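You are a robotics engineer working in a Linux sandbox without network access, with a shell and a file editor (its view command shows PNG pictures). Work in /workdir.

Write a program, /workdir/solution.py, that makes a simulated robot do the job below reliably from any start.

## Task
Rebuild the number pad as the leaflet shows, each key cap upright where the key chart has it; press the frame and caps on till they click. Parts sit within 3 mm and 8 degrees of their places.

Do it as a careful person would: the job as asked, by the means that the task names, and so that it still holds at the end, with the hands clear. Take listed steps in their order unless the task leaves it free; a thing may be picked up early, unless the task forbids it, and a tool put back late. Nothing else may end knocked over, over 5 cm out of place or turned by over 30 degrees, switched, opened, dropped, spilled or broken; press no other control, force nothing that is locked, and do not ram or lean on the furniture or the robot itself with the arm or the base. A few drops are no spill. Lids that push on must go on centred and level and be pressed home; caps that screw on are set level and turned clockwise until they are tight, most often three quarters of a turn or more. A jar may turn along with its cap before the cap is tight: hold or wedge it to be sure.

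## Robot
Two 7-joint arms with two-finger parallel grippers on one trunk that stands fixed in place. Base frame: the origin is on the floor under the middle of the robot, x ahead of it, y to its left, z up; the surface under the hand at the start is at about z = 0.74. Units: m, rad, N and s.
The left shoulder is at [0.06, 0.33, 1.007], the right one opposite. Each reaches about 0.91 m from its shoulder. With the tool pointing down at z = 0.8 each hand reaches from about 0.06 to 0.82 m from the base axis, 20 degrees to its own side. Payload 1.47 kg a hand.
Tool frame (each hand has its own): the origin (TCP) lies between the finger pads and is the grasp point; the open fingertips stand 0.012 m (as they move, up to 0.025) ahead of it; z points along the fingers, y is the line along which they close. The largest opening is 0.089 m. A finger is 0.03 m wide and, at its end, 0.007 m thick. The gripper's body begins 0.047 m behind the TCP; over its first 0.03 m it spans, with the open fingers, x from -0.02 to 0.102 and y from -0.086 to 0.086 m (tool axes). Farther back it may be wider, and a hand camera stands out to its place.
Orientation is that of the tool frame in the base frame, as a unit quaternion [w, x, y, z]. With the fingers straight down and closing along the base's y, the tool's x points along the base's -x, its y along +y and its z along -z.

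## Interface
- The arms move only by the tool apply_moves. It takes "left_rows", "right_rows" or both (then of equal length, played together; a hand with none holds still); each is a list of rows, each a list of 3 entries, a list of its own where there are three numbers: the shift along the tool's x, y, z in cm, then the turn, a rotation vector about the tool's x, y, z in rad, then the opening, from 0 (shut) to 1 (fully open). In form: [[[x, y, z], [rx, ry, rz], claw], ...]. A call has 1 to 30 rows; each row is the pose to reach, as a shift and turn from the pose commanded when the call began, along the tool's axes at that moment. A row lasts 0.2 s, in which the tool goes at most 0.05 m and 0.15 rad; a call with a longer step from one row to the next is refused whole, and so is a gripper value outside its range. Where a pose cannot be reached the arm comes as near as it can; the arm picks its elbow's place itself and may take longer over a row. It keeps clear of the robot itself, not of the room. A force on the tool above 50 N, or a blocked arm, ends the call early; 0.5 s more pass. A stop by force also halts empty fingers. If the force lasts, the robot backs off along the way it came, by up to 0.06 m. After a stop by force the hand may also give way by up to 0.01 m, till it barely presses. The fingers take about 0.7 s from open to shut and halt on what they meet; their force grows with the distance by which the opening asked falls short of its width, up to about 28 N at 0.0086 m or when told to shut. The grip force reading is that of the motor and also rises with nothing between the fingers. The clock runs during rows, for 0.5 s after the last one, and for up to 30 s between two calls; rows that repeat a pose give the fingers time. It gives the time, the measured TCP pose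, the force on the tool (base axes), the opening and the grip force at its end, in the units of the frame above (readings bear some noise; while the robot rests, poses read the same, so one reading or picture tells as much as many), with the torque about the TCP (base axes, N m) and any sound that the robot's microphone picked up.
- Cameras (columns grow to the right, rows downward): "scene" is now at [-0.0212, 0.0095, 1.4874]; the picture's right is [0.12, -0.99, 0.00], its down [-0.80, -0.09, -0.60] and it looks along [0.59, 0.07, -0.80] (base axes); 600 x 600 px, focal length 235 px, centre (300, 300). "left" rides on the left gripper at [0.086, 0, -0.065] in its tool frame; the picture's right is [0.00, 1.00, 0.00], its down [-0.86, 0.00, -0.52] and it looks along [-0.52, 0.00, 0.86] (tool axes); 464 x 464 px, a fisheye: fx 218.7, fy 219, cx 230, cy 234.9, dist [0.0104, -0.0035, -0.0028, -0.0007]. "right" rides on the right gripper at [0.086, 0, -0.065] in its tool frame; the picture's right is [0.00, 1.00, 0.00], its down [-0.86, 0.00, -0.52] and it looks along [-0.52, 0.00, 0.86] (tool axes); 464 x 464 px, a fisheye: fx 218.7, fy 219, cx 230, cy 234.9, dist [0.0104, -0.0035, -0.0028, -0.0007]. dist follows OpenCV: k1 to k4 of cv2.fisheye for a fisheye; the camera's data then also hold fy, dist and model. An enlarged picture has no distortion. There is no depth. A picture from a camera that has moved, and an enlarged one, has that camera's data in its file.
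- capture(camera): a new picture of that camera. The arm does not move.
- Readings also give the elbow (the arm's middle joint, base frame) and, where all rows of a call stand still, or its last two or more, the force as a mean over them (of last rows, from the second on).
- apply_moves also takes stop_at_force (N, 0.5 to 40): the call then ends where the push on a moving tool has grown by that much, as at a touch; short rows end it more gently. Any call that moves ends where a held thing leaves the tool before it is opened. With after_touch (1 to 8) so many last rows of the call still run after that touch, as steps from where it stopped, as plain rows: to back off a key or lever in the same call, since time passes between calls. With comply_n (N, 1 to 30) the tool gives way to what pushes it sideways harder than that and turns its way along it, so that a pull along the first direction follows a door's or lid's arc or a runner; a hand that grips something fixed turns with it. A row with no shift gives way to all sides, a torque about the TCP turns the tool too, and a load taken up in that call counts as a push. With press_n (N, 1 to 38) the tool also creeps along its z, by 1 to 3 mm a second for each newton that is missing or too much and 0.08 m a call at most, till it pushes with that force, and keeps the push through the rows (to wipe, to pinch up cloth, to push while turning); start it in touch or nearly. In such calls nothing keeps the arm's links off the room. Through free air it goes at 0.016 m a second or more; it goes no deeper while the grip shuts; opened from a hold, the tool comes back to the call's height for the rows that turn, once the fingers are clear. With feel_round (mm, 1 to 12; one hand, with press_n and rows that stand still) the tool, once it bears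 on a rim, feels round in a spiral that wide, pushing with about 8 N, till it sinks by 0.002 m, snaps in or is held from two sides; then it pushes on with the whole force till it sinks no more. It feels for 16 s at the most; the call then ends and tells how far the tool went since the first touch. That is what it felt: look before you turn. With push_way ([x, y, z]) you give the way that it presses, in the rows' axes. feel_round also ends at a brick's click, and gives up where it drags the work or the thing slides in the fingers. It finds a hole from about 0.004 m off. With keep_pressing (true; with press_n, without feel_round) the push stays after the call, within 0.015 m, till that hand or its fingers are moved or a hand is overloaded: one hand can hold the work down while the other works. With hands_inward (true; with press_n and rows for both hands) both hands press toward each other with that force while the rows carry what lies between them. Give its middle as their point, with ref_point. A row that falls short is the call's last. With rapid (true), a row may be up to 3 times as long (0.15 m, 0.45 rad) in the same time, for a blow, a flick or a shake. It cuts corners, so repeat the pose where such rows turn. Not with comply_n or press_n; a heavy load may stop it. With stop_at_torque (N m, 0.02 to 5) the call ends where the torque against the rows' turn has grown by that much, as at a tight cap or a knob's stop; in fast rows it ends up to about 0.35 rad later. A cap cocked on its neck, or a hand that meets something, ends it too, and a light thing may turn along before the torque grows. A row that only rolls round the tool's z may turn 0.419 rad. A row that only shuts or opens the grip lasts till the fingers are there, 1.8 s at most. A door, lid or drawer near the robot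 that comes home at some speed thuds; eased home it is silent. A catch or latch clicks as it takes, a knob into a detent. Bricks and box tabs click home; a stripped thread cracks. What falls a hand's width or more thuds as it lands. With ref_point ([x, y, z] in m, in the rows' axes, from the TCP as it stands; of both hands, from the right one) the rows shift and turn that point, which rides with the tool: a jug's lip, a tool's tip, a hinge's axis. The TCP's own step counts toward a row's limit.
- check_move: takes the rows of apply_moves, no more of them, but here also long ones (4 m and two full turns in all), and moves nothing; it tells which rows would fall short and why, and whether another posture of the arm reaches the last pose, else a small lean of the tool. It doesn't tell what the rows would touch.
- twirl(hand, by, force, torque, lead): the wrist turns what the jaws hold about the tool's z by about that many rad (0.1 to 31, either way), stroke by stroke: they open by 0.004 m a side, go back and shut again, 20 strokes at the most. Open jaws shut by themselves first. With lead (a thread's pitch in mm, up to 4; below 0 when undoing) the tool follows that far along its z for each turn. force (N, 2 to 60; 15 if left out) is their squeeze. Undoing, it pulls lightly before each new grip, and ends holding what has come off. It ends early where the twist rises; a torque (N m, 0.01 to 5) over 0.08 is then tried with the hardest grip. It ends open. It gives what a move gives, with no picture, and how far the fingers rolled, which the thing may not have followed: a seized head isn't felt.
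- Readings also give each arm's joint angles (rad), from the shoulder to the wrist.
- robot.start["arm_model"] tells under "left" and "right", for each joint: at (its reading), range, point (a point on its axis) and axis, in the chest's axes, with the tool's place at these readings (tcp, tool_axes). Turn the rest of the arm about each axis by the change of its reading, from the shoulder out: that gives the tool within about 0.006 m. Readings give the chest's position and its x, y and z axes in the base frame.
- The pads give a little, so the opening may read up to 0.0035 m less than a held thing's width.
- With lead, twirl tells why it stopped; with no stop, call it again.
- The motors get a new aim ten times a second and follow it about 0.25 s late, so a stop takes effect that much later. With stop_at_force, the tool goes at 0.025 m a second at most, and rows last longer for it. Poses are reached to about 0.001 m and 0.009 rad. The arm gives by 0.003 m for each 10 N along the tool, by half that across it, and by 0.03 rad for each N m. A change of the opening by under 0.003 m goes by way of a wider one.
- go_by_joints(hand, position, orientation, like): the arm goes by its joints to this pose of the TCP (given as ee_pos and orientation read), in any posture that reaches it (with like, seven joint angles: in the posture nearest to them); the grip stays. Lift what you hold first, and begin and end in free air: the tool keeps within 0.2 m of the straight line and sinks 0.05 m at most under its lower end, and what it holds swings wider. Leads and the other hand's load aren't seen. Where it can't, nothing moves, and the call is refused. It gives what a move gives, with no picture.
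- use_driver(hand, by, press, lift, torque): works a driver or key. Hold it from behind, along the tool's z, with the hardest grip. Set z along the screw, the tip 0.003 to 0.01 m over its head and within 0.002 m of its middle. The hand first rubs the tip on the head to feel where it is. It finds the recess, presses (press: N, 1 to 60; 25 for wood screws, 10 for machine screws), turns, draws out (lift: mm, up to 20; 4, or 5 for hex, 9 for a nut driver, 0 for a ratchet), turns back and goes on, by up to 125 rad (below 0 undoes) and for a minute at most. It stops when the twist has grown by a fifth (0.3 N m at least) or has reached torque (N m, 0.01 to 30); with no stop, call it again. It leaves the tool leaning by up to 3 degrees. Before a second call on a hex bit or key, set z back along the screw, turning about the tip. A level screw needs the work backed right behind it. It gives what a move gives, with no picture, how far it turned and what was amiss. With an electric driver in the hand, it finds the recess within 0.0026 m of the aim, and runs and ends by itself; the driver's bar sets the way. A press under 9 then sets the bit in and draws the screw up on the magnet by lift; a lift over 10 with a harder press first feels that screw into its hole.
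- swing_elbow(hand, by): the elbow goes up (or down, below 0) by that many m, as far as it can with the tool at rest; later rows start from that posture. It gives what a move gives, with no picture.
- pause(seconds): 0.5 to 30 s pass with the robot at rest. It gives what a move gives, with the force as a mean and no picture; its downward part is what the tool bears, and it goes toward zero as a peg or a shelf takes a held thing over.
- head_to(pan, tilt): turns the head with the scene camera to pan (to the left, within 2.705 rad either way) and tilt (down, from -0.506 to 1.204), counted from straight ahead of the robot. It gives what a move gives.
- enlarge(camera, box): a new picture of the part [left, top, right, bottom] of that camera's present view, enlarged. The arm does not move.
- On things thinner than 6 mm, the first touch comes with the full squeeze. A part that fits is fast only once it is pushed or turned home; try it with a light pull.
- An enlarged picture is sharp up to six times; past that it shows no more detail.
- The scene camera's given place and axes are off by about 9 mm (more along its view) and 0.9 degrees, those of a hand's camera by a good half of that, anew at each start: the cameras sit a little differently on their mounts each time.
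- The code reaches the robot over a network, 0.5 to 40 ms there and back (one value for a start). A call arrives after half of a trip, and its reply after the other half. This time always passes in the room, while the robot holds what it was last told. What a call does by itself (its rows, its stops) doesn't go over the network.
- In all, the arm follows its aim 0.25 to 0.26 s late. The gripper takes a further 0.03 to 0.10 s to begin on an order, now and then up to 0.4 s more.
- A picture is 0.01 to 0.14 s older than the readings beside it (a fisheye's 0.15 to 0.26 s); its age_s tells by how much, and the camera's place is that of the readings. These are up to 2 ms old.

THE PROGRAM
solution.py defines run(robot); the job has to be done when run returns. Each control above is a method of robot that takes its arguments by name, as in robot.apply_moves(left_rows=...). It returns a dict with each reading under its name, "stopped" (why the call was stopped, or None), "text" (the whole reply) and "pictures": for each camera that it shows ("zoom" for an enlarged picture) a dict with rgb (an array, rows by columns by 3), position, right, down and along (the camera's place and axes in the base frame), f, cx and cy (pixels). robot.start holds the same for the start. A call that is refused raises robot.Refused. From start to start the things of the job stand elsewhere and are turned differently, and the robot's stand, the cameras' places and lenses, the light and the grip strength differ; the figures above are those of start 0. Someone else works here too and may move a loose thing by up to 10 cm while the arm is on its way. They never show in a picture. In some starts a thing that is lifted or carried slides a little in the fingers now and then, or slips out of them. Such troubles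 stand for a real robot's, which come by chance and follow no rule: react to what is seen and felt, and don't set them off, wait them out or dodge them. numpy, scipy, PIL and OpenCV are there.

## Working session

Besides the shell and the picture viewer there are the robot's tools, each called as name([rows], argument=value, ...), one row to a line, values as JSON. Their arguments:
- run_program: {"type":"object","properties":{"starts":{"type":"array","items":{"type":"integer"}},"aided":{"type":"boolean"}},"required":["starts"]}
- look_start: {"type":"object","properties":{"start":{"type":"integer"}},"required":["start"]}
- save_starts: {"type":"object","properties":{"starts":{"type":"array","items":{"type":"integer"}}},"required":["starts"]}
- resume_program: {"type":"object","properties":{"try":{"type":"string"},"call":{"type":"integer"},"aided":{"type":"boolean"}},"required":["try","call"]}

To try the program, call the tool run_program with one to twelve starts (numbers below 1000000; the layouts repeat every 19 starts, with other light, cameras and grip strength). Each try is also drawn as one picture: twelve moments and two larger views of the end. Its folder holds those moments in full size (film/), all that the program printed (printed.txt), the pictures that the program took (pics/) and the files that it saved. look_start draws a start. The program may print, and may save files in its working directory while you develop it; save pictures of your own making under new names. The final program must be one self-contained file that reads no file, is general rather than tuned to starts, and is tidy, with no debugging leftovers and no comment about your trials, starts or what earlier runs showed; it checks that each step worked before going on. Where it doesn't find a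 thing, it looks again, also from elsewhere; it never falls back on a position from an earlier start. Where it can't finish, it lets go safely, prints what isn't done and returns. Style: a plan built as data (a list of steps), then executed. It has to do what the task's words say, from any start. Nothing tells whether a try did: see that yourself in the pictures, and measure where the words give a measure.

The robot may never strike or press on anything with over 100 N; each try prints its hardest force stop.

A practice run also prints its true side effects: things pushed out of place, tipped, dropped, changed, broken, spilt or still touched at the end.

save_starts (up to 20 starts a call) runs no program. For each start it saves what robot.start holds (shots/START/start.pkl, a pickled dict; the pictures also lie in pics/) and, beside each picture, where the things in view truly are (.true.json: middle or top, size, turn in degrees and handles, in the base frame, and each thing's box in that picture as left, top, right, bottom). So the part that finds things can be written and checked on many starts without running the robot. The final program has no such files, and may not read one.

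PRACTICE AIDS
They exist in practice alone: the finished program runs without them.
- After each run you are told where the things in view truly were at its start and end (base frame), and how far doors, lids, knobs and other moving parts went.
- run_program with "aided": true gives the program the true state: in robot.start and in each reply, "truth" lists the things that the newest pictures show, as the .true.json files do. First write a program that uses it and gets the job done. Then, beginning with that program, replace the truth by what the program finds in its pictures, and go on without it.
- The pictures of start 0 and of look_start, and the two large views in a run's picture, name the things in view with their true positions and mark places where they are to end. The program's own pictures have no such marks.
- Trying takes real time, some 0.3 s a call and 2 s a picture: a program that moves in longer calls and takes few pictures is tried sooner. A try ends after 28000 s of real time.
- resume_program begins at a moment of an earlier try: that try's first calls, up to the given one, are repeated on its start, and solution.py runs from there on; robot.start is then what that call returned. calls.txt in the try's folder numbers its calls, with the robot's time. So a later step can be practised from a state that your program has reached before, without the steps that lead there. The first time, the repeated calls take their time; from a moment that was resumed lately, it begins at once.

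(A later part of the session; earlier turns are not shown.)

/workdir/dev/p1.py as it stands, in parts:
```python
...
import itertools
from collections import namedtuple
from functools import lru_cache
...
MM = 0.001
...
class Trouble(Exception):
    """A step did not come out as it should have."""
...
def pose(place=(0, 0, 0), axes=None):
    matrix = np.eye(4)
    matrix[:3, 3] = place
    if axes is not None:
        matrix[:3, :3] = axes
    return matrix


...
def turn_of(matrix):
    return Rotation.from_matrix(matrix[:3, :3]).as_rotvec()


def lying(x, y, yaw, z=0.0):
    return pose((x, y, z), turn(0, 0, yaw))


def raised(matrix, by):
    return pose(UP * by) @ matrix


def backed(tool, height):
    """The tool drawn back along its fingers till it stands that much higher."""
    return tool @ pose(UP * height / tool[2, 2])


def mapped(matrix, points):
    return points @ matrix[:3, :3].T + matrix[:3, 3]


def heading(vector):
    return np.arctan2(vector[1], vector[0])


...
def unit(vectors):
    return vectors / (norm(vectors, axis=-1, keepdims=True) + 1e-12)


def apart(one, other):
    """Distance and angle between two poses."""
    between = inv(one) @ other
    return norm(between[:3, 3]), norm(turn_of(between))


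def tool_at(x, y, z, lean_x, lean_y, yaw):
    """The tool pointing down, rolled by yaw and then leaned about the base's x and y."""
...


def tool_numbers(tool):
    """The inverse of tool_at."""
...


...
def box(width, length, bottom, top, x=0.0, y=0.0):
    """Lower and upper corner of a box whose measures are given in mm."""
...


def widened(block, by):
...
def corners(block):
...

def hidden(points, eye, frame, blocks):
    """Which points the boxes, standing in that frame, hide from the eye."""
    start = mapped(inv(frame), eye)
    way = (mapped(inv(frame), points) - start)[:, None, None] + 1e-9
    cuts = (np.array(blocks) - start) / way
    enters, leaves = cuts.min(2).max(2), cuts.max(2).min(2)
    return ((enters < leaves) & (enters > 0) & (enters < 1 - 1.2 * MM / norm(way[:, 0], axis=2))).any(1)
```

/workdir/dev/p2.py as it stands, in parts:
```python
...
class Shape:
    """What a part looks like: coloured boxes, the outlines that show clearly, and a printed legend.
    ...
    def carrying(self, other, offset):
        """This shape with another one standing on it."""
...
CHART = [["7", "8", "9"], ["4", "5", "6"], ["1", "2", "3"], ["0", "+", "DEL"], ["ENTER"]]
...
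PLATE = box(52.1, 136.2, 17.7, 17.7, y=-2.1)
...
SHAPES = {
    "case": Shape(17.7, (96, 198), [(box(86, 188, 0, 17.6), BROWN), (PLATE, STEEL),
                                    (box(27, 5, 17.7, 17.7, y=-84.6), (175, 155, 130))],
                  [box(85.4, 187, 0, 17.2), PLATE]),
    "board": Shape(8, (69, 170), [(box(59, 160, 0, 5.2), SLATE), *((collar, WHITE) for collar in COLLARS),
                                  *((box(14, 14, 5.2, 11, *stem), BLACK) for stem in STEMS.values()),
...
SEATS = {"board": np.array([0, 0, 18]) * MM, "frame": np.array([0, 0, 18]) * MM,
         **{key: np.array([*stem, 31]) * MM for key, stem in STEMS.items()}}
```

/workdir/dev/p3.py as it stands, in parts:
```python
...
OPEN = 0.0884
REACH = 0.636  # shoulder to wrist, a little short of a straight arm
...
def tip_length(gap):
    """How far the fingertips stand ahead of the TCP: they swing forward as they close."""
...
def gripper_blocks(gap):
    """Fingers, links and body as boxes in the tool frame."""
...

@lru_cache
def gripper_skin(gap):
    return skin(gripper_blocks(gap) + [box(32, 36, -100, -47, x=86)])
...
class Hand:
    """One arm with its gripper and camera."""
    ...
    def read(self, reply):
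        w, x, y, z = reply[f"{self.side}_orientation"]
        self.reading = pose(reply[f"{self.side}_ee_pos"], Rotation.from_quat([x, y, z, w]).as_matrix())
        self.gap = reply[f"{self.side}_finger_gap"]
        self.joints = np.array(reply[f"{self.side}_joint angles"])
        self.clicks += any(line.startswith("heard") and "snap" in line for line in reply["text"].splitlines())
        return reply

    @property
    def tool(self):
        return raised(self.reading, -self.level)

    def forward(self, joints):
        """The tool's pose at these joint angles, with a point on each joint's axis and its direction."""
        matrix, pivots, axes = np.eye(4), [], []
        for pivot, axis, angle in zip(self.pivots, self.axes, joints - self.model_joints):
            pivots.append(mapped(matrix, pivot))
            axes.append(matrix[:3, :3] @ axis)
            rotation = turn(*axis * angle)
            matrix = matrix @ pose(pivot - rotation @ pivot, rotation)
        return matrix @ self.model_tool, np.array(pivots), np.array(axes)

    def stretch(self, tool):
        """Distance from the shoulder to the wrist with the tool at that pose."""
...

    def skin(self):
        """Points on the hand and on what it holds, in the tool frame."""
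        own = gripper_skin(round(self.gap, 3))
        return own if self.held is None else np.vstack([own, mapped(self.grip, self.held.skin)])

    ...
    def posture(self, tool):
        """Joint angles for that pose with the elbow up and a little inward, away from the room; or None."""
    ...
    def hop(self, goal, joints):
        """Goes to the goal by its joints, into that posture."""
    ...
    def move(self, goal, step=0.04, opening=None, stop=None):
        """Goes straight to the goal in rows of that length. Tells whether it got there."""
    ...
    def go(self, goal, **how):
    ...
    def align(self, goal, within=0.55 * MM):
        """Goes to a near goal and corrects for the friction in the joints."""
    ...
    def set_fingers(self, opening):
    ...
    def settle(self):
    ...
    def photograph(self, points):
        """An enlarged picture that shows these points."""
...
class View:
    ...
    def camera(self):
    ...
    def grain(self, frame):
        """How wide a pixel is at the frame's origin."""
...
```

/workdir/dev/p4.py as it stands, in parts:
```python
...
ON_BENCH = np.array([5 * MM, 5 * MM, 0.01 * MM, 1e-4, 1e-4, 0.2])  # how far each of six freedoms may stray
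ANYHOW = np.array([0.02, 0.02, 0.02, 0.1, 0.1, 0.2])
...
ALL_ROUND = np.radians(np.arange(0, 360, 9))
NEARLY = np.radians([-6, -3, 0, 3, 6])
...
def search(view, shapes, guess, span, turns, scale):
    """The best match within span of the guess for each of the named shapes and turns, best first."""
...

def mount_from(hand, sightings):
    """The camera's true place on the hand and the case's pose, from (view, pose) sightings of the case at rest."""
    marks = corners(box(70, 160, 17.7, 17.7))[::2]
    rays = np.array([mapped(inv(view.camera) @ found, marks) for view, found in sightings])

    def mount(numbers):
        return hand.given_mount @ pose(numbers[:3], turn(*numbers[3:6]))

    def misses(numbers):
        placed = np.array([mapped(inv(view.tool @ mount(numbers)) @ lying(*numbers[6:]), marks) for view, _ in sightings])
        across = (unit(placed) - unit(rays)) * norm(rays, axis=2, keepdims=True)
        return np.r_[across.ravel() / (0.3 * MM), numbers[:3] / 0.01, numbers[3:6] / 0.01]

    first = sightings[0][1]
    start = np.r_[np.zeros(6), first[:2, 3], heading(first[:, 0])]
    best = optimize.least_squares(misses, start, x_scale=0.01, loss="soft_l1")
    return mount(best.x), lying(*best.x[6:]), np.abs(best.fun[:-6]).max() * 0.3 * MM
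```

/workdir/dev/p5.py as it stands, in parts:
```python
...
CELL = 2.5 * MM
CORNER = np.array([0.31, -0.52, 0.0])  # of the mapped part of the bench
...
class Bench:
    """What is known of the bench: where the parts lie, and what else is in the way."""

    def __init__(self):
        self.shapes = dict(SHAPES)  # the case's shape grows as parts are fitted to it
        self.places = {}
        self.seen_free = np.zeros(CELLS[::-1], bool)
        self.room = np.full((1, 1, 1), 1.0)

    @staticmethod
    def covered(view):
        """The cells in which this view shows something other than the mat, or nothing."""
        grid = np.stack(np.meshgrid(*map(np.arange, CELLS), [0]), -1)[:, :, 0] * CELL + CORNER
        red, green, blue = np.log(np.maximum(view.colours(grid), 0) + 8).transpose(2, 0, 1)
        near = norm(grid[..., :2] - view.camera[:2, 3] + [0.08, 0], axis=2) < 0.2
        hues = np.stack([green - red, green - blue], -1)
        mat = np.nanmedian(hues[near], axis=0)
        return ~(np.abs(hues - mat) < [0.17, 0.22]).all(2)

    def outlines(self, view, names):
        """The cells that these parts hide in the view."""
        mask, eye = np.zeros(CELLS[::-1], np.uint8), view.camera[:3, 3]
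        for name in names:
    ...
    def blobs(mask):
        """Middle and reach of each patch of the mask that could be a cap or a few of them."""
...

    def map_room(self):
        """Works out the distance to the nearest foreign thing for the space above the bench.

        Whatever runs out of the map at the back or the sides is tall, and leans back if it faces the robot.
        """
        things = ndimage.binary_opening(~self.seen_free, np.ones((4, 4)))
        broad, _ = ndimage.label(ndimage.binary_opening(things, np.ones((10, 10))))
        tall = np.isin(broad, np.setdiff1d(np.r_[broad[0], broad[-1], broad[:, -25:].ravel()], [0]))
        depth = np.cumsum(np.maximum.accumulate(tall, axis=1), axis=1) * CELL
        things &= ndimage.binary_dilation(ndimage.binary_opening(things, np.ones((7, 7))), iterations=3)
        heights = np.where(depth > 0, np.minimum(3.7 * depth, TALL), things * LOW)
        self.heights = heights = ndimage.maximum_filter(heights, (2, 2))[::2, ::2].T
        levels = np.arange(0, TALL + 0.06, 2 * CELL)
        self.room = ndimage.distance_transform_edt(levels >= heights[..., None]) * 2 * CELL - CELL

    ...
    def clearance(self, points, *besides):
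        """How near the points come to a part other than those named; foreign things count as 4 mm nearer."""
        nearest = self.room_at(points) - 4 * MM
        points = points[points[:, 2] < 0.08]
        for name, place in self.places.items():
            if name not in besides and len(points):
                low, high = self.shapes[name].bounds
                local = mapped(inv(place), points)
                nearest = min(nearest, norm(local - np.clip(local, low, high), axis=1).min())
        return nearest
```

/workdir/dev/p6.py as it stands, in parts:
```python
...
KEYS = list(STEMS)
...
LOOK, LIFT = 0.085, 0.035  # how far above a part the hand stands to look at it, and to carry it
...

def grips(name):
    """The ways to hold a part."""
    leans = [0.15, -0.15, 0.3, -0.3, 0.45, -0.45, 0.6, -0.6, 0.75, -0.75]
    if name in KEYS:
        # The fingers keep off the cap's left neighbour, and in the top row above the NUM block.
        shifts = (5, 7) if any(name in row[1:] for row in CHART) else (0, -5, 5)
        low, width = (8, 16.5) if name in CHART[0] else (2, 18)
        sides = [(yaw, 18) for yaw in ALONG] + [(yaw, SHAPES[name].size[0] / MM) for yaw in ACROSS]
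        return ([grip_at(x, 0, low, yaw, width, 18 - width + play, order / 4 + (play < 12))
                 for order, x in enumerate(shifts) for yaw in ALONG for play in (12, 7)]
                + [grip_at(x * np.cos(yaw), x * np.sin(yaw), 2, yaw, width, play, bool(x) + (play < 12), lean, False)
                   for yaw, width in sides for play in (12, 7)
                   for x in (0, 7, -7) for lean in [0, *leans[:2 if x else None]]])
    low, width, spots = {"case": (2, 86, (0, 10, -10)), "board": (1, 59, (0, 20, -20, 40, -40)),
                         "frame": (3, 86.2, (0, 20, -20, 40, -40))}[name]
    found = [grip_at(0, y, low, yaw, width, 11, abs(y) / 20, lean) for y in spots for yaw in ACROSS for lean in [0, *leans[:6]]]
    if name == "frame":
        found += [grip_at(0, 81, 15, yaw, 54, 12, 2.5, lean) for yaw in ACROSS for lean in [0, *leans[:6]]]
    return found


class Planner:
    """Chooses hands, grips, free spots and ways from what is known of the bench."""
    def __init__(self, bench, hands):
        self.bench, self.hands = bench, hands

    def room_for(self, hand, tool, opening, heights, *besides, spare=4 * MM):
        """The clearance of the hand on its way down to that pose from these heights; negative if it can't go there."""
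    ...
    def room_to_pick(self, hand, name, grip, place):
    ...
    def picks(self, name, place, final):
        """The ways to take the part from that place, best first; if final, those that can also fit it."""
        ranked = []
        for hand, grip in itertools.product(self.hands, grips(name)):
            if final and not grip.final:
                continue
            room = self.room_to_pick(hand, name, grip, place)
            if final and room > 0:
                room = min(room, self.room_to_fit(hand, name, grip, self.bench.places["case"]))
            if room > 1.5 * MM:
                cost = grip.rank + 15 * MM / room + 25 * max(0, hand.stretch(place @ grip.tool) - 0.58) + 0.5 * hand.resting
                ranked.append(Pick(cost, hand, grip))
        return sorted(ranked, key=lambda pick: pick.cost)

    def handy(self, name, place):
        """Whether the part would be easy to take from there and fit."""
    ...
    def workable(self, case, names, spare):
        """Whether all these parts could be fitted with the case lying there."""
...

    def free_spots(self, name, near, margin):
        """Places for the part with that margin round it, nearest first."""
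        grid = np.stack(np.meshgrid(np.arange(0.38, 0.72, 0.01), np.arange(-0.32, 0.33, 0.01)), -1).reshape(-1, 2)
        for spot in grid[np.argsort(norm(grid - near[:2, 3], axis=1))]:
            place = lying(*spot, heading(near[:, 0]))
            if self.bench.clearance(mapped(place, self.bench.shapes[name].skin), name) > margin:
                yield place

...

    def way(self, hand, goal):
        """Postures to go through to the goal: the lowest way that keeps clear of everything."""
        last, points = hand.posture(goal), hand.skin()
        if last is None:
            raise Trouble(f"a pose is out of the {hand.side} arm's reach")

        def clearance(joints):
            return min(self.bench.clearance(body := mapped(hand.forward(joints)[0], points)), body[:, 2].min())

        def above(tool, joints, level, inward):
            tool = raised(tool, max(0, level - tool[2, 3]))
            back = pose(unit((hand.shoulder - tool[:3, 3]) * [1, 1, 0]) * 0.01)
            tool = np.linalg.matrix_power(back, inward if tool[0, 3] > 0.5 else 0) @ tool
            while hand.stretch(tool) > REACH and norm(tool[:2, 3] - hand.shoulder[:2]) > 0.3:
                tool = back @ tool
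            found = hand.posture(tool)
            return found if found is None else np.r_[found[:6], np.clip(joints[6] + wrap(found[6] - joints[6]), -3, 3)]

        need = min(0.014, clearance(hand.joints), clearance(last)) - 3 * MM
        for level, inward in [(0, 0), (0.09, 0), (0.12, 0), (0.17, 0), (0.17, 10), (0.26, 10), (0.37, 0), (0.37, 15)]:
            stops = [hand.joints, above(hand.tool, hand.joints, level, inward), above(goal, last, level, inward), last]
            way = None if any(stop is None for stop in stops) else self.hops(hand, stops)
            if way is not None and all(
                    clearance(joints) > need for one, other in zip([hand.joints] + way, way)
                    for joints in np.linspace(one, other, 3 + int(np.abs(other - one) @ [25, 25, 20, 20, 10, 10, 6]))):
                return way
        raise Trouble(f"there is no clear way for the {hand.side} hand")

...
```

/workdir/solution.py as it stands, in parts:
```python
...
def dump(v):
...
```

```bash
cd /workdir; python3 - <<'EOF'
s=open('dev/p6.py').read()
s=s.replace("def grips(name):","@lru_cache\ndef grips(name):")
s=s.replace('''        self.bench, self.hands = bench, hands
''','''        self.bench, self.hands = bench, hands
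        self.failures = Counter()  # by hand and grip
''')
s=s.replace('''                cost = grip.rank + 15 * MM / room + 25 * max(0, hand.stretch(place @ grip.tool) - 0.58) + 0.5 * hand.resting
''','''                cost = (grip.rank + 15 * MM / room + 25 * max(0, hand.stretch(place @ grip.tool) - 0.58)
                        + 0.5 * hand.resting + self.failures[hand, id(grip)])
''')
a=s.index('    def free_spots'); b=s.index('    def way(')
s=s[:a]+'''    def free_spots(self, name, near, *besides):
        """Places for the part with a margin round it, nearest first."""
        grid = np.stack(np.meshgrid(np.arange(0.38, 0.72, 0.01), np.arange(-0.32, 0.33, 0.01)), -1).reshape(-1, 2)
        for spot in grid[np.argsort(norm(grid - near[:2, 3], axis=1))]:
            place = lying(*spot, heading(near[:, 0]))
            room = self.bench.clearance(mapped(place, self.bench.shapes[name].skin), name, *besides)
            if room > (0.027 if name in KEYS else 0.018):
                yield place

    def spot_for(self, name, near, hand, grip, suits):
        """The nearest free spot that suits and where this hand can set the part down with this grip; or None."""
        return next((spot for spot in self.free_spots(name, near)
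                     if self.room_to_pick(hand, name, grip, spot) > 5 * MM and suits(spot)), None)

'''+s[b:]
open('dev/p6.py','w').write(s)
s=open('dev/p1.py').read()
s=s.replace("import namedtuple","import Counter, namedtuple")
open('dev/p1.py','w').write(s)
s=open('dev/p3.py').read()
s=s.replace('''    def forward(self, joints):''','''    @property
    def resting(self):
        return apart(self.tool, self.rest)[0] < 0.02

    def forward(self, joints):''')
open('dev/p3.py','w').write(s)
EOF
cat > dev/p7.py <<'EOF'


# --------------------------------------------------------------------------------------------- job

PARTS = ["board", "frame", *KEYS]  # in the leaflet's order
STATIONS = [("left", 0.6, 0.2), ("left", 0.6, -0.02), ("right", 0.6, -0.2),  # these three show the whole bench
            ("right", 0.5, 0.03), ("right", 0.5, -0.26), ("left", 0.5, 0.28), ("left", 0.66, 0.1)]
PLATE_ONLY = Shape(17.7, (96, 198), SHAPES["case"].boxes, [PLATE])
Fitting = namedtuple("Fitting", "approach force spots")  # height to line up at, push, and where fingertips may press
FITTINGS = {"board": Fitting(0.012, 5, [(0, -0.075)]), "frame": Fitting(0.021, 16, [(0, 0.081), (0, -0.083)]),
            **{key: Fitting(0.015, 6, [(0.005 * any(key in row[1:] for row in CHART), 0)]) for key in KEYS}}


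class Job:
    def __init__(self, robot):
        self.robot = robot
        self.hands = {side: Hand(robot, side) for side in ("left", "right")}
        self.bench = Bench()
        self.planner = Planner(self.bench, list(self.hands.values()))
        self.wanted = []  # what a survey has to find
        self.carried = None  # name, grip and former place of the part in a hand

    # ---- moving

    def get_ready(self):
        """Swings the elbows inward; the right arm, next to the wall, goes by way of the middle."""
        left, right = self.hands.values()
        for hand in (left, right):
            if hand is right and not right.resting:
                right.hop(tool_at(0.43, -0.02, 0.34, 0, 0, np.pi + 0.7), np.array([0, 0.02, 0.7, 1.7, 0, 1.43, 0]))
            hand.hop(hand.rest, hand.posture(hand.rest))

    def travel(self, hand, goal):
        """Takes the hand through free air to the goal, with the other one out of the way."""
        for other in self.hands.values():
            if other is not hand and not other.resting and goal is not hand.rest:
                self.travel(other, other.rest)
        distance, angle = apart(hand.tool, goal)
        if distance < 0.02 and angle < 0.2:
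            return hand.go(goal)
        *way, last = self.planner.way(hand, goal)
        for joints in way:
            hand.hop(hand.forward(joints)[0], joints)
        hand.hop(goal, last)

    def clear_hands(self):
        for hand in self.hands.values():
            if not hand.resting:
                self.travel(hand, hand.rest)

    # ---- looking

    def picture_of(self, hand, shape, place, margin):
        return hand.photograph(mapped(place, corners(widened(shape.bounds, margin))))

    def survey(self, names=None):
        """Looks over the bench from above till all these parts are found, and maps what else is on it."""
        self.wanted = self.wanted if names is None else list(names)
        bench = Bench(self.bench.shapes)
        for count, (side, x, y) in enumerate(STATIONS):
            if count >= 3 and set(self.wanted) <= set(bench.places):
                break
            hand = self.hands[side]
            tool = tool_at(0, 0, 0, -0.25 * hand.sign, 0, hand.sign * np.pi / 2)
            self.travel(hand, pose([x, y, 0.4] - mapped(tool, hand.mount[:3, 3]), tool[:3, :3]))
            hand.set_fingers(OPEN)
            self.scan(hand, bench, hand.photograph(corners(box(600, 450, 0, 0)) + [0.61, y + 0.025 * hand.sign, 0]))
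        bench.map_room()
        bench.places = {**self.bench.places, **bench.places} if (missing := set(self.wanted) - set(bench.places)) else bench.places
        self.bench = self.planner.bench = bench
        if missing:
            raise Trouble(f"nothing is seen of {', '.join(sorted(missing))}")

    def scan(self, hand, bench, view):
        """Takes a closer look at everything in the view that could be a part not found yet."""
        for name in [name for name in self.wanted if name not in KEYS and name not in bench.places]:
            shape = {name: bench.shapes[name]}
            rough = search(view, shape, lying(*view.camera[:2, 3], 0), 0.33, ALL_ROUND, 4 * MM)[0]
            if rough.score > 0.3:
                close = self.picture_of(hand, shape[name], rough.place, 0.035)
                freedom = ANYHOW if hand.mount is hand.given_mount else ON_BENCH
                match = recognise(close, shape, rough.place, 0.035, np.r_[NEARLY, NEARLY + np.pi], freedom, hand.screens())
                if match:
                    bench.places[name] = lying(*match.place[:2, 3], heading(match.place[:, 0]))
        covered, caps = bench.covered(view), {name: SHAPES[name] for name in self.wanted if name in KEYS}
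        for _ in range(3):
            known = len(bench.places)
            for spot, span in bench.blobs(covered & ~bench.outlines(view, bench.places)):
                if set(caps) <= set(bench.places):
                    break
                close = hand.photograph(corners(box(30, 30, 0, 13)) * [1 + span / 0.015, 1 + span / 0.015, 1] + [*spot, 0])
                match = recognise(close, caps, lying(*spot, 0), max(span - 5 * MM, 0.012), ALL_ROUND)
                if match and match.name not in bench.places:
                    bench.places[match.name] = match.place
                else:
                    bench.wipe(covered, spot, span)
            if len(bench.places) == known:
                break
        bench.seen_free |= ~bench.covered(view) | bench.outlines(view, bench.places)

    def feel_bench(self, side):
        """Touches a free spot of the bench to learn its height."""
        hand = self.hands[side]
        spot = next((spot for spot in self.planner.free_spots("ENTER", lying(0.4, 0.1 * hand.sign, 0))
                     if self.bench.clearance(spot[None, :3, 3]) > 0.05), None)
        if spot is None:
            raise Trouble("there is no free spot on the bench")
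        tool = tool_at(*spot[:2, 3], tip_length(0), 0, 0, hand.sign * np.pi / 2)
        self.travel(hand, raised(tool, 0.1))
        hand.go(raised(tool, 0.02), opening=0)
        if hand.move(raised(tool, -0.02), step=1.5 * MM, stop=3):
            raise Trouble("the bench is not felt where it should be")
        hand.settle()
        hand.level = hand.reading[2, 3] - tip_length(0)
        hand.aim = hand.tool
        hand.go(raised(tool, 0.1), opening=OPEN)

    def calibrate(self, side):
        """Finds where the camera truly sits on the hand, from four views of the case."""
        hand, case, shape = self.hands[side], self.bench.places["case"], SHAPES["case"]
        inward = unit((hand.shoulder - case[:3, 3]) * [1, 1, 0])
        for shift in np.arange(0, 0.2, 0.01):
            tools = [tool_at(*case[:2, 3] + shift * inward[:2], z, 0, 0, heading(inward) + roll) @ pose((-0.045, 0, 0))
                     for roll, z in ((-2.3, 0.15), (-0.8, 0.19), (0.8, 0.15), (2.3, 0.19))]
            if all(self.planner.room_for(hand, tool, OPEN, (0,)) > 0.03 for tool in tools):
                break
        views, places = [], []
        for tool in tools:
            self.travel(hand, tool)
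            views.append(self.picture_of(hand, shape, case, 0.025))
            rough = max((search(views[-1], {"case": shape}, raised(case, height), 0.04, NEARLY, 2 * MM)[0]
                         for height in np.linspace(-0.03, 0.03, 7)), key=lambda match: match.score)
            places.append(fit(views[-1], shape, rough.place, 5 * MM, ANYHOW, hand.screens())[0])
        for model, reach in ((shape, 3 * MM), (PLATE_ONLY, 1.5 * MM)):
            hand.mount, case, _ = mount_from(hand, views, places)
            places, shares = zip(*(fit(view, model, case, reach, ANYHOW, [(view.tool, gripper_blocks(OPEN))]) for view in views))
        hand.mount, case, miss = mount_from(hand, views, places)
        if miss > 0.9 * MM or min(shares) < 0.7:
            hand.mount = hand.given_mount
            raise Trouble(f"the {side} camera's views of the case don't agree")
        self.bench.places["case"] = case

    def inspect(self, hand, name):
        """Looks at a part from close by. Tells whether it lies about as was thought."""
        thought = self.bench.places[name]
        view = self.picture_of(hand, self.bench.shapes[name], thought, 0.012)
        rivals = [key for key in KEYS if key in self.wanted] if name in KEYS else [name]
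        turns = np.add.outer(np.arange(4) * np.pi / 2, NEARLY).ravel() if name in KEYS else NEARLY
        match = recognise(view, {rival: self.bench.shapes[rival] for rival in rivals}, thought, 0.01, turns, screens=hand.screens())
        if match is None or match.name != name:
            raise Trouble(f"{name} is not where it was")
        self.bench.places[name] = match.place
        distance, angle = apart(thought, match.place)
        return distance < 5 * MM and angle < 0.15

    def check_pad(self, hand):
        """Measures where the case lies, looking past what the hand holds."""
        shape, thought = self.bench.shapes["case"], self.bench.places["case"]
        place, share = fit(self.picture_of(hand, shape, thought, 0.004), shape, thought, 2.5 * MM, screens=hand.screens())
        if share < 0.55:
            raise Trouble("the pad is not where it was")
        self.bench.places["case"] = place

    def check_grip(self, hand):
        """Measures how the part sits in the fingers."""
        view = self.picture_of(hand, hand.held, hand.tool @ hand.grip, 0.008)
        guess = thought = view.tool @ hand.grip
        if hand.held.legend:
            guess = search(view, {"held": hand.held}, thought, 0.008, [0], 0.25 * MM)[0].place
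        slack = max(0.7 * MM, apart(guess, thought)[0]) if hand.held.legend else 3 * MM
        place, share = fit(view, hand.held, guess, (1 if hand.held.legend else 4) * MM,
                           np.array([2 * slack, 2 * slack, slack, 0.04, 0.04, 0.03]), hand.screens()[:1])
        distance, angle = apart(place, inv(inv(view.tool)) @ inv(self.carried[1].tool))
        if share < 0.5 or angle > 0.15 or distance > 9 * MM:
            raise Trouble(f"{self.carried[0]} sits badly in the fingers")
        hand.grip = inv(view.tool) @ place

    # ---- handling

    def pick_up(self, name, pick, lift=LIFT):
        """Looks at the part once more, grips it and lifts it. Tells whether that worked."""
        _, hand, grip = pick
        self.travel(hand, backed(self.bench.places[name] @ grip.tool, LOOK if name in KEYS else 1.5 * LOOK))
        if not self.inspect(hand, name):
            return False
        tool = self.bench.places[name] @ grip.tool
        above = backed(tool, self.bench.shapes[name].size[2] + 4 * MM)
        hand.go(backed(above, 0.015), opening=grip.opening)
        hand.align(above)
        if hand.move(tool, step=2.5 * MM, stop=4):
            hand.set_fingers(0)
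            if -4.5 * MM < hand.gap - grip.width < 2 * MM:
                self.carried = name, grip, self.bench.places.pop(name)
                hand.held, hand.grip = self.bench.shapes[name], inv(grip.tool)
                hand.go(backed(tool, lift), step=0.015)
                self.check_hold(hand)
                return True
            hand.set_fingers(grip.opening)
        self.planner.failures[hand, id(grip)] += 1
        hand.go(backed(hand.aim, LOOK))
        return False

    def check_hold(self, hand):
        if hand.gap < self.carried[1].width - 7 * MM:
            raise Trouble(f"{self.carried[0]} has slipped out of the fingers")

    def release(self, hand, play, height):
        hand.set_fingers(hand.gap + play)
        hand.held = hand.grip = self.carried = None
        hand.go(backed(hand.aim, min(height, 0.02)), step=0.01)
        hand.go(backed(hand.aim, max(height - 0.02, 0)))

    def set_down(self, hand, spot, lift=LIFT):
        name, grip, _ = self.carried
        tool = spot @ grip.tool
        self.travel(hand, backed(tool, lift))
        self.check_hold(hand)
        hand.go(backed(tool, 0.008))
        hand.move(raised(tool, -1 * MM), step=1.5 * MM, stop=3)
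        self.bench.places[name] = spot
        self.release(hand, 0.01, LOOK)

    def move_aside(self, name, suits):
        """Puts the part on a free spot that suits, unless a closer look changes the picture."""
        here = self.bench.places[name]
        for pick in self.planner.picks(name, here, final=False)[:8]:
            spot = self.planner.spot_for(name, here, pick.hand, pick.grip, suits)
            if spot is not None:
                lift = 0.01 if name == "case" else LIFT
                if self.pick_up(name, pick, lift):
                    self.set_down(pick.hand, spot, lift)
                return
        raise Trouble(f"no hand can get at {name} where it lies")

    def bring_case_near(self):
        """Moves the case a little nearer if the hands could not stand upright over all of it."""
        left = [name for name in PARTS if name in self.wanted]
        for _ in range(8):
            if self.planner.workable(self.bench.places["case"], left, 3 * MM):
                return
            goal = next((spot for spot in self.planner.free_spots("case", self.bench.places["case"], *KEYS)
                         if self.planner.workable(spot, left, 10 * MM)), None)
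            if goal is None:
                break

            def gap(name, place):
                return distance_to(mapped(place, SHAPES[name].skin), goal, SHAPES["case"].bounds)

            cap = next((key for key in KEYS if key in left and gap(key, self.bench.places[key]) < 0.022), None)
            if cap:
                self.move_aside(cap, lambda spot: gap(cap, spot) > 0.04)
            else:
                self.move_aside("case", lambda spot: self.planner.workable(spot, left, 8 * MM))
        raise Trouble("the case cannot be brought within reach")

    def fetch(self, name):
        """Takes the part in a grip with which it can be fitted, if need be by way of a handier spot."""
        for _ in range(6):
            picks = self.planner.picks(name, self.bench.places[name], final=True)
            if not picks:
                self.move_aside(name, lambda spot: self.planner.handy(name, spot))
            elif self.pick_up(name, picks[0]):
                return picks[0].hand
        raise Trouble(f"{name} could not be gripped")

    def seat(self, name):
        return self.bench.places["case"] @ pose(SEATS[name])

    def insert(self, hand, name):
        """Lowers the held part onto its seat. Tells whether it went home."""
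        fitting, hover = FITTINGS[name], raised(self.seat(name) @ inv(hand.grip), LIFT)
        if name not in KEYS:  # a large part hides the case, so the hand looks from beside it first
            sides = [hover @ pose((0, side, -0.02)) for side in (-0.1, 0.1)]
            sides = [side for side in sides if self.planner.room_for(hand, side, hand.gap, (0,)) > 0.015]
            if sides:
                self.travel(hand, min(sides, key=lambda side: apart(side, hand.tool)[0]))
                self.check_pad(hand)
        for _ in range(3):
            self.travel(hand, hover)
            self.check_hold(hand)
            self.check_grip(hand)
            if name in KEYS:
                self.check_pad(hand)
            tool, clicks = self.seat(name) @ inv(hand.grip), hand.clicks
            hand.align(raised(tool, fitting.approach))
            hand.move(raised(tool, -3 * MM), step=1.5 * MM, stop=fitting.force)
            hand.settle()
            short = hand.tool[2, 3] - tool[2, 3]
            if short < (6.5 if name in CHART[0] else 3) * MM:
                return hand.clicks > clicks or name == "board"
            hand.go(raised(hand.aim, 0.02), step=0.01)
        raise Trouble(f"{name} does not go onto its seat")

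    def press(self, hand, name):
        """Presses the part home with the shut fingertips, listening for the click."""
        clicks, roll = hand.clicks, tool_numbers(hand.tool)[5]
        for spot in FITTINGS[name].spots:
            top = max(high[2] for low, high in SHAPES[name].blocks if (low[:2] <= spot).all() and (spot <= high[:2]).all())
            tool = tool_at(*mapped(self.seat(name), np.r_[spot, top + tip_length(0)]), 0, 0, roll)
            self.travel(hand, raised(tool, 0.03))
            hand.go(raised(tool, 0.02), opening=0)
            hand.align(raised(tool, 0.009))
            hand.move(raised(tool, -3 * MM), step=1.5 * MM, stop=FITTINGS[name].force + 2)
            hand.go(raised(hand.aim, 0.04), step=0.02)
        return hand.clicks > clicks

    def sits_home(self, hand, name):
        """Whether the part is seen on its seat."""
        seat, shape = self.seat(name), SHAPES[name]
        view = self.picture_of(hand, shape, seat, 0.008)
        screens = hand.screens() + [(self.bench.places["case"], self.bench.shapes["case"].blocks)] * (name not in KEYS)
        if name in KEYS:
            match = recognise(view, {key: SHAPES[key] for key in KEYS}, seat, 0.005, np.arange(4) * np.pi / 2, screens=screens)
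            place = match.place if match and match.name == name else None
        else:
            place, share = fit(view, shape, seat, 3 * MM, screens=screens)
            place = place if share > 0.55 else None
        return place is not None and apart(place, seat)[0] < 1.5 * MM and apart(place, seat)[1] < 0.07

    def install(self, name):
        """Fetches a part, fits it to the pad and makes sure that it is home."""
        self.bring_case_near()
        hand = self.fetch(name)
        home = self.insert(hand, name)
        self.release(hand, 5 * MM if name in KEYS else 9 * MM, 0.03)
        for _ in range(3):
            home = home or self.press(hand, name)
            self.travel(hand, self.planner.within_reach(hand, raised(hand.aim, self.seat(name)[2, 3] + 0.1 - hand.aim[2, 3])))
            if self.sits_home(hand, name):
                self.bench.shapes["case"] = self.bench.shapes["case"].carrying(SHAPES[name], SEATS[name])
                self.wanted.remove(name)
                return
            home = False
        raise Trouble(f"{name} does not sit home")

    def recover(self):
        """Draws the hands back, sets down what they hold and takes stock of the bench afresh."""
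        for hand in self.hands.values():
            hand.settled = False
            hand.settle()
            hand.aim = hand.tool
            if hand.held and hand.gap < self.carried[1].width - 7 * MM:
                hand.held = hand.grip = self.carried = None
            if hand.tool[2, 3] < 0.1:
                hand.move(backed(hand.aim, 0.1 - hand.tool[2, 3]), step=0.015)
            if hand.held:
                name, grip, former = self.carried
                spot = self.planner.spot_for(name, former, hand, grip, lambda spot: True)
                self.set_down(hand, former if spot is None else spot)
        if self.wanted:
            self.survey()


# -------------------------------------------------------------------------------------------- plan

Step = namedtuple("Step", "aim action arguments")
PLAN = [
    Step("bring the arms into their working postures", Job.get_ready, ()),
    Step("find the case", Job.survey, (["case"],)),
    *(step for side in ("right", "left") for step in (
        Step(f"feel the bench with the {side} hand", Job.feel_bench, (side,)),
        Step(f"calibrate the {side} camera", Job.calibrate, (side,)))),
    Step("find all parts", Job.survey, (["case", *PARTS],)),
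    Step("set the switch board on the case's pegs", Job.install, ("board",)),
    Step("press the frame on", Job.install, ("frame",)),
    *(Step(f"press on the cap {key}", Job.install, (key,)) for key in KEYS),
    Step("take the hands clear", Job.clear_hands, ()),
]
ATTEMPTS = 6


def carry_out(job, step):
    """Does one step, taking stock and trying again after each trouble. Tells whether it got done."""
    for attempt in range(ATTEMPTS):
        try:
            if attempt:
                job.recover()
            step.action(job, *step.arguments)
            return True
        except (Trouble, job.robot.Refused) as trouble:
            print(f"Trouble while trying to {step.aim}: {trouble}.")
    return False


def run(robot):
    job = Job(robot)
    for index, step in enumerate(PLAN):
        if not carry_out(job, step):
            job.wanted = []
            carry_out(job, Step("let go", Job.recover, ()))
            carry_out(job, PLAN[-1])
            print("Not done:", "; ".join(step.aim for step in PLAN[index:-1] or PLAN[index:]) + ".")
            return
    print("The number pad is rebuilt.")
EOF
python3 - <<'EOF'
s=open('/workdir/dev/p5.py').read()
s=s.replace('''    def __init__(self):
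        self.shapes = dict(SHAPES)  #''','''    def __init__(self, shapes=SHAPES):
        self.shapes = dict(shapes)  #''')
s=s.replace('''    def map_room(self):''','''    @staticmethod
    def wipe(mask, spot, span):
        rows, columns = np.indices(mask.shape)
        mask[np.hypot(columns * CELL + CORNER[0] - spot[0], rows * CELL + CORNER[1] - spot[1]) < span + CELL] = False

    def map_room(self):''')
s=s.replace('''                low, high = self.shapes[name].bounds
                local = mapped(inv(place), points)
                nearest = min(nearest, norm(local - np.clip(local, low, high), axis=1).min())
''','''                nearest = min(nearest, distance_to(points, place, self.shapes[name].bounds))
''')
open('/workdir/dev/p5.py','w').write(s)
s=open('/workdir/dev/p1.py').read()
s=s.replace('''def hidden(''','''def distance_to(points, frame, block):
    """How near the points come to a box that stands in that frame."""
    local = mapped(inv(frame), points)
    return norm(local - np.clip(local, *block), axis=1).min()


def hidden(''')
open('/workdir/dev/p1.py','w').write(s)
s=open('/workdir/dev/p4.py').read()
s=s.replace('''def mount_from(hand, sightings):
    """The camera's true place on the hand and the case's pose, from (view, pose) sightings of the case at rest."""''','''def mount_from(hand, views, places):
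    """The camera's true place on the hand, the case's pose and the worst miss, from where views show the case."""''')
s=s.replace("for view, found in sightings]","for view, found in zip(views, places)]").replace("for view, _ in sightings]","for view in views]")
s=s.replace('''    first = sightings[0][1]
    start = np.r_[np.zeros(6), first[:2, 3], heading(first[:, 0])]''','''    start = np.r_[np.zeros(6), places[0][:2, 3], heading(places[0][:, 0])]''')
open('/workdir/dev/p4.py','w').write(s)
s=open('/workdir/dev/p6.py').read()
s=s.replace('''            tool = raised(tool, max(0, level - tool[2, 3]))
            back = pose(unit((hand.shoulder - tool[:3, 3]) * [1, 1, 0]) * 0.01)
            tool = np.linalg.matrix_power(back, inward if tool[0, 3] > 0.5 else 0) @ tool
            while hand.stretch(tool) > REACH and norm(tool[:2, 3] - hand.shoulder[:2]) > 0.3:
                tool = back @ tool
            found = hand.posture(tool)
''','''            found = hand.posture(hand.within_reach(raised(tool, max(0, level - tool[2, 3])), inward * (tool[0, 3] > 0.5)))
''').replace("(0.17, 10), (0.26, 10), (0.37, 0), (0.37, 15)","(0.17, 0.1), (0.26, 0.1), (0.37, 0), (0.37, 0.15)")
open('/workdir/dev/p6.py','w').write(s)
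s=open('/workdir/dev/p3.py').read()
s=s.replace('''    def skin(self):''','''    def within_reach(self, tool, inward=0.0):
        """The pose drawn toward the shoulder by that much, and farther if the arm is too short for it."""
        way = unit((self.shoulder - tool[:3, 3]) * [1, 1, 0])
        nearer = [pose(way * by) @ tool for by in np.arange(inward, 0.3, 0.005)]
        return next((tool for tool in nearer if self.stretch(tool) <= REACH), nearer[-1])

    def skin(self):''')
open('/workdir/dev/p3.py','w').write(s)
s=open('/workdir/dev/p7.py').read()
s=s.replace("self.planner.within_reach(hand, ","hand.within_reach(").replace("inv(inv(view.tool)) @","view.tool @")
s=s.replace("self.travel(hand, backed(self.bench.places[name] @ grip.tool, LOOK if name in KEYS else 1.5 * LOOK))","self.travel(hand, hand.within_reach(backed(self.bench.places[name] @ grip.tool, LOOK * (1 if name in KEYS else 1.5))))")
open('/workdir/dev/p7.py','w').write(s)
EOF
cat > dev/dbg.py <<'EOF'


# ---- development wrappers
import pickle,time,traceback,builtins
np.set_printoptions(precision=1,suppress=True,linewidth=200)
T0=time.time(); CLOCK=[0,0]; DUMP=[]
def log(*a): open('log.txt','a').write(f'{CLOCK[0]:6.1f} #{CLOCK[1]} '+' '.join(map(str,a))+'\n')
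def print(*a): log('PRINT',*a); builtins.print(*a)
def six(M): return np.r_[M[:3,3]*1000,np.degrees(turn_of(M))]
class Spy:
    def __init__(s,r): s.r=r; s.start=r.start; s.Refused=r.Refused
    def __getattr__(s,n):
        def call(**k):
            CLOCK[1]+=1; o=getattr(s.r,n)(**k); CLOCK[0]=o.get('time',CLOCK[0])
            h=[l for l in o['text'].splitlines() if l.startswith('heard')]
            if o.get('stopped') or h: log('   ',n,'STOP' if o.get('stopped') else '',str(o.get('stopped') or '')[:110],h)
            return o
        return call
def spy(cls,name,after=None,before=None):
    f=getattr(cls,name)
    def g(*a,**k):
        if before: before(*a,**k)
        r=f(*a,**k)
        if after: after(r,*a,**k)
        return r
    setattr(cls,name,g)
def dumpview(v): return dict(side=v.hand.side,gap=v.gap,rgb=v.rgb.astype(np.uint8),focus=v.focus,centre=v.centre,reading=v.reading,level=v.hand.level,mount=v.hand.mount,call=CLOCK[1])
_fit=fit; LAST=[None]
def fit(view,shape,guess,reach,freedom=ON_BENCH,screens=()):
    r=_fit(view,shape,guess,reach,freedom,screens); LAST[0]=(r[1],six(inv(guess)@r[0]),view.grain(guess)*1000); return r
_rec=recognise
def recognise(view,shapes,guess,*a,**k):
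    m=_rec(view,shapes,guess,*a,**k); log('    rec',list(shapes)[:2],guess[:2,3]*1000,m and (m.name,round(float(m.score),2),six(inv(guess)@m.place)),'grain %.2f'%(view.grain(guess)*1000)); return m
_mf=mount_from
def mount_from(h,*a):
    r=_mf(h,*a); log('    mount',h.side,six(inv(h.given_mount)@r[0]),'miss %.2f'%(r[2]*1000)); return r
JOB=[None]
def photo(v,h,pts):
    j=JOB[0]; DUMP.append(dict(dumpview(v),who=[f.name for f in traceback.extract_stack() if f.name in vars(Job) ][-3:],points=pts,places=dict(j.bench.places),wanted=list(j.wanted),held=j.carried and j.carried[0],grip=h.grip))
spy(Hand,'photograph',after=photo)
spy(Job,'__init__',after=lambda r,j,*a:JOB.__setitem__(0,j))
spy(Job,'check_pad',after=lambda r,j,h:log('  pad share %.2f'%LAST[0][0],LAST[0][1],'grain %.2f'%LAST[0][2]))
spy(Job,'check_grip',after=lambda r,j,h:log('  grip share %.2f'%LAST[0][0],six(j.carried[1].tool@h.grip),'gap %.1f'%(h.gap*1000)))
spy(Job,'sits_home',after=lambda r,j,h,n:log('  home',n,r,LAST[0] and ('%.2f'%LAST[0][0],LAST[0][1])))
spy(Job,'pick_up',before=lambda j,n,p,*a:log('PICK',n,p.hand.side,'cost %.1f rank %.1f'%(p.cost,p.grip.rank),'final' if p.grip.final else 'stage',j.bench.places[n][:2,3]*1000),after=lambda r,j,n,p,*a:log('  picked',r,'gap %.1f'%(p.hand.gap*1000)))
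spy(Job,'set_down',before=lambda j,h,s,*a:log('  set down',s[:2,3]*1000))
spy(Job,'insert',after=lambda r,j,h,n:log('  inserted',n,r,six(inv(j.seat(n))@h.tool@h.grip)))
spy(Job,'press',after=lambda r,j,h,n:log('  pressed',n,r))
spy(Job,'feel_bench',after=lambda r,j,s:None)
spy(Job,'recover',before=lambda j:log('RECOVER'))
spy(Hand,'align',after=lambda r,h,g,*a,**k:norm((h.tool-g)[:3,3])>0.8*MM and log('    align off',(h.tool-g)[:3,3]*1000))
_run=run
def run(robot):
    try: _run(Spy(robot))
    finally:
        log('END real %.0f'%(time.time()-T0),{s:h.level for s,h in JOB[0].hands.items()}); pickle.dump(DUMP,open('views.pkl','wb'))
EOF
cat > mk.sh <<'EOF'
#!/bin/bash
cd /workdir; cat dev/p1.py dev/p2.py dev/p3.py dev/p4.py dev/p5.py dev/p6.py dev/p7.py "$@" > solution.py; python3 -c "import solution" && wc -l solution.py
EOF
chmod +x mk.sh; ./mk.sh dev/dbg.py; python3 -m pyflakes solution.py 2>&1 | head
```

```text
1275 solution.py
python3.13: No module named pyflakes
```

run_program(starts=[28,23])

```text
start 28: the program ran to its end; ended at 1679 s after 1417 calls; force stops 0; side effects: none; picture: runs/017_start28/film.png
truly, at the start (base frame, m): keypad case middle [0.43, -0.013, 0.753], turned -94.0 degrees; switch board middle [0.601, 0.112, 0.746], turned -93.0 degrees; top frame middle [0.581, 0.254, 0.752], turned 69.0 degrees; key cap middle [0.62, -0.064, 0.746], turned 24.0 degrees; key cap middle [0.64, -0.017, 0.746], turned -111.0 degrees; key cap middle [0.589, -0.159, 0.746], turned -17.0 degrees; key cap middle [0.711, 0.075, 0.746], turned 142.0 degrees; key cap middle [0.685, -0.021, 0.746], turned -114.0 degrees; key cap middle [0.577, -0.016, 0.746], turned 166.0 degrees; key cap middle [0.592, -0.351, 0.746], turned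 -130.0 degrees; key cap middle [0.398, -0.118, 0.746], turned 123.0 degrees; key cap middle [0.625, -0.102, 0.746], turned 3.0 degrees; key cap middle [0.657, -0.164, 0.746], turned 14.0 degrees; key cap middle [0.438, -0.262, 0.746], turned -3.0 degrees; key cap middle [0.554, -0.189, 0.746], turned 94.0 degrees; key cap middle [0.473, -0.152, 0.746], turned 166.0 degrees
truly, at the end (base frame, m): keypad case middle [0.43, -0.013, 0.753], turned -94.0 degrees; switch board middle [0.431, -0.013, 0.763], turned -94.0 degrees; top frame middle [0.43, -0.013, 0.771], turned -94.0 degrees; key cap middle [0.49, 0.002, 0.778], turned -94.0 degrees; key cap middle [0.488, -0.018, 0.778], turned -94.0 degrees; key cap middle [0.589, -0.159, 0.746], turned -17.0 degrees; key cap middle [0.711, 0.075, 0.746], turned 142.0 degrees; key cap middle [0.685, -0.021, 0.746], turned -114.0 degrees; key cap middle [0.577, -0.016, 0.746], turned 166.0 degrees; key cap middle [0.592, -0.351, 0.746], turned -130.0 degrees; key cap middle [0.398, -0.118, 0.746], turned 123.0 degrees; key cap middle [0.625, -0.102, 0.746], turned 3.0 degrees; key cap middle [0.657, -0.164, 0.746], turned 14.0 degrees; key cap middle [0.438, -0.262, 0.746], turned -3.0 degrees; key cap middle [0.554, -0.189, 0.746], turned 94.0 degrees; key cap middle [0.473, -0.152, 0.746], turned 166.0 degrees
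Trouble while trying to press on the cap 7: 7 could not be gripped.
Trouble while trying to press on the cap 7: 7 could not be gripped.
Trouble while trying to press on the cap 8: 8 could not be gripped.
Trouble while trying to press on the cap 9: 9 could not be gripped.
Trouble while trying to press on the cap 9: 9 could not be gripped.
Trouble while trying to press on the cap 9: 9 could not be gripped.
Trouble while trying to press on the cap 9: 9 could not be gripped.
Trouble while trying to press on the cap 9: 9 could not be gripped.
Trouble while trying to press on the cap 9: 9 could not be gripped.
Not done: press on the cap 9; press on the cap 4; press on the cap 5; press on the cap 6; press on the cap 1; press on the cap 2; press on the cap 3; press on the cap 0; press on the cap +; press on the cap DEL; press on the cap ENTER.

start 23: the program ran to its end; ended at 888 s after 750 calls; force stops 0; side effects: none; picture: runs/017_start23/film.png
truly, at the start (base frame, m): keypad case middle [0.596, -0.01, 0.753], turned -90.0 degrees; switch board middle [0.613, 0.088, 0.746], turned -91.0 degrees; top frame middle [0.521, 0.234, 0.752], turned -96.0 degrees; key cap middle [0.738, -0.017, 0.746], turned -55.0 degrees; key cap middle [0.534, -0.152, 0.746], turned -19.0 degrees; key cap middle [0.452, -0.151, 0.746], turned 111.0 degrees; key cap middle [0.675, 0.208, 0.746], turned -76.0 degrees; key cap middle [0.481, -0.248, 0.746], turned 134.0 degrees; key cap middle [0.652, -0.287, 0.746], turned 139.0 degrees; key cap middle [0.569, -0.093, 0.746], turned -7.0 degrees; key cap middle [0.473, -0.071, 0.746], turned 100.0 degrees; key cap middle [0.45, 0.008, 0.746], turned -163.0 degrees; key cap middle [0.627, -0.136, 0.746],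 turned 130.0 degrees; key cap middle [0.623, 0.147, 0.746], turned 161.0 degrees; key cap middle [0.565, -0.212, 0.746], turned -25.0 degrees; key cap middle [0.669, -0.115, 0.746], turned -100.0 degrees
truly, at the end (base frame, m): keypad case middle [0.596, -0.01, 0.753], turned -90.0 degrees; switch board middle [0.597, -0.01, 0.763], turned -90.0 degrees; top frame middle [0.596, -0.01, 0.771], turned -90.0 degrees; key cap middle [0.655, 0.01, 0.778], turned -90.0 degrees; key cap middle [0.655, -0.01, 0.778], turned -90.0 degrees; key cap middle [0.655, -0.029, 0.778], turned -90.0 degrees; key cap middle [0.625, 0.009, 0.778], turned -88.0 degrees; key cap middle [0.625, -0.01, 0.778], turned -90.0 degrees; key cap middle [0.625, -0.03, 0.778], turned -91.0 degrees; key cap middle [0.596, 0.009, 0.778], turned -88.0 degrees; key cap middle [0.596, -0.01, 0.778], turned -90.0 degrees; key cap middle [0.596, -0.03, 0.778], turned -89.0 degrees; key cap middle [0.566, 0.009, 0.779], turned -90.0 degrees; key cap middle [0.566, -0.01, 0.778], turned -89.0 degrees; key cap middle [0.566, -0.03, 0.778], turned -90.0 degrees; key cap middle [0.537, -0.01, 0.778], turned -90.0 degrees
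Trouble while trying to set the switch board on the case's pegs: board does not go onto its seat.
The number pad is rebuilt.
```

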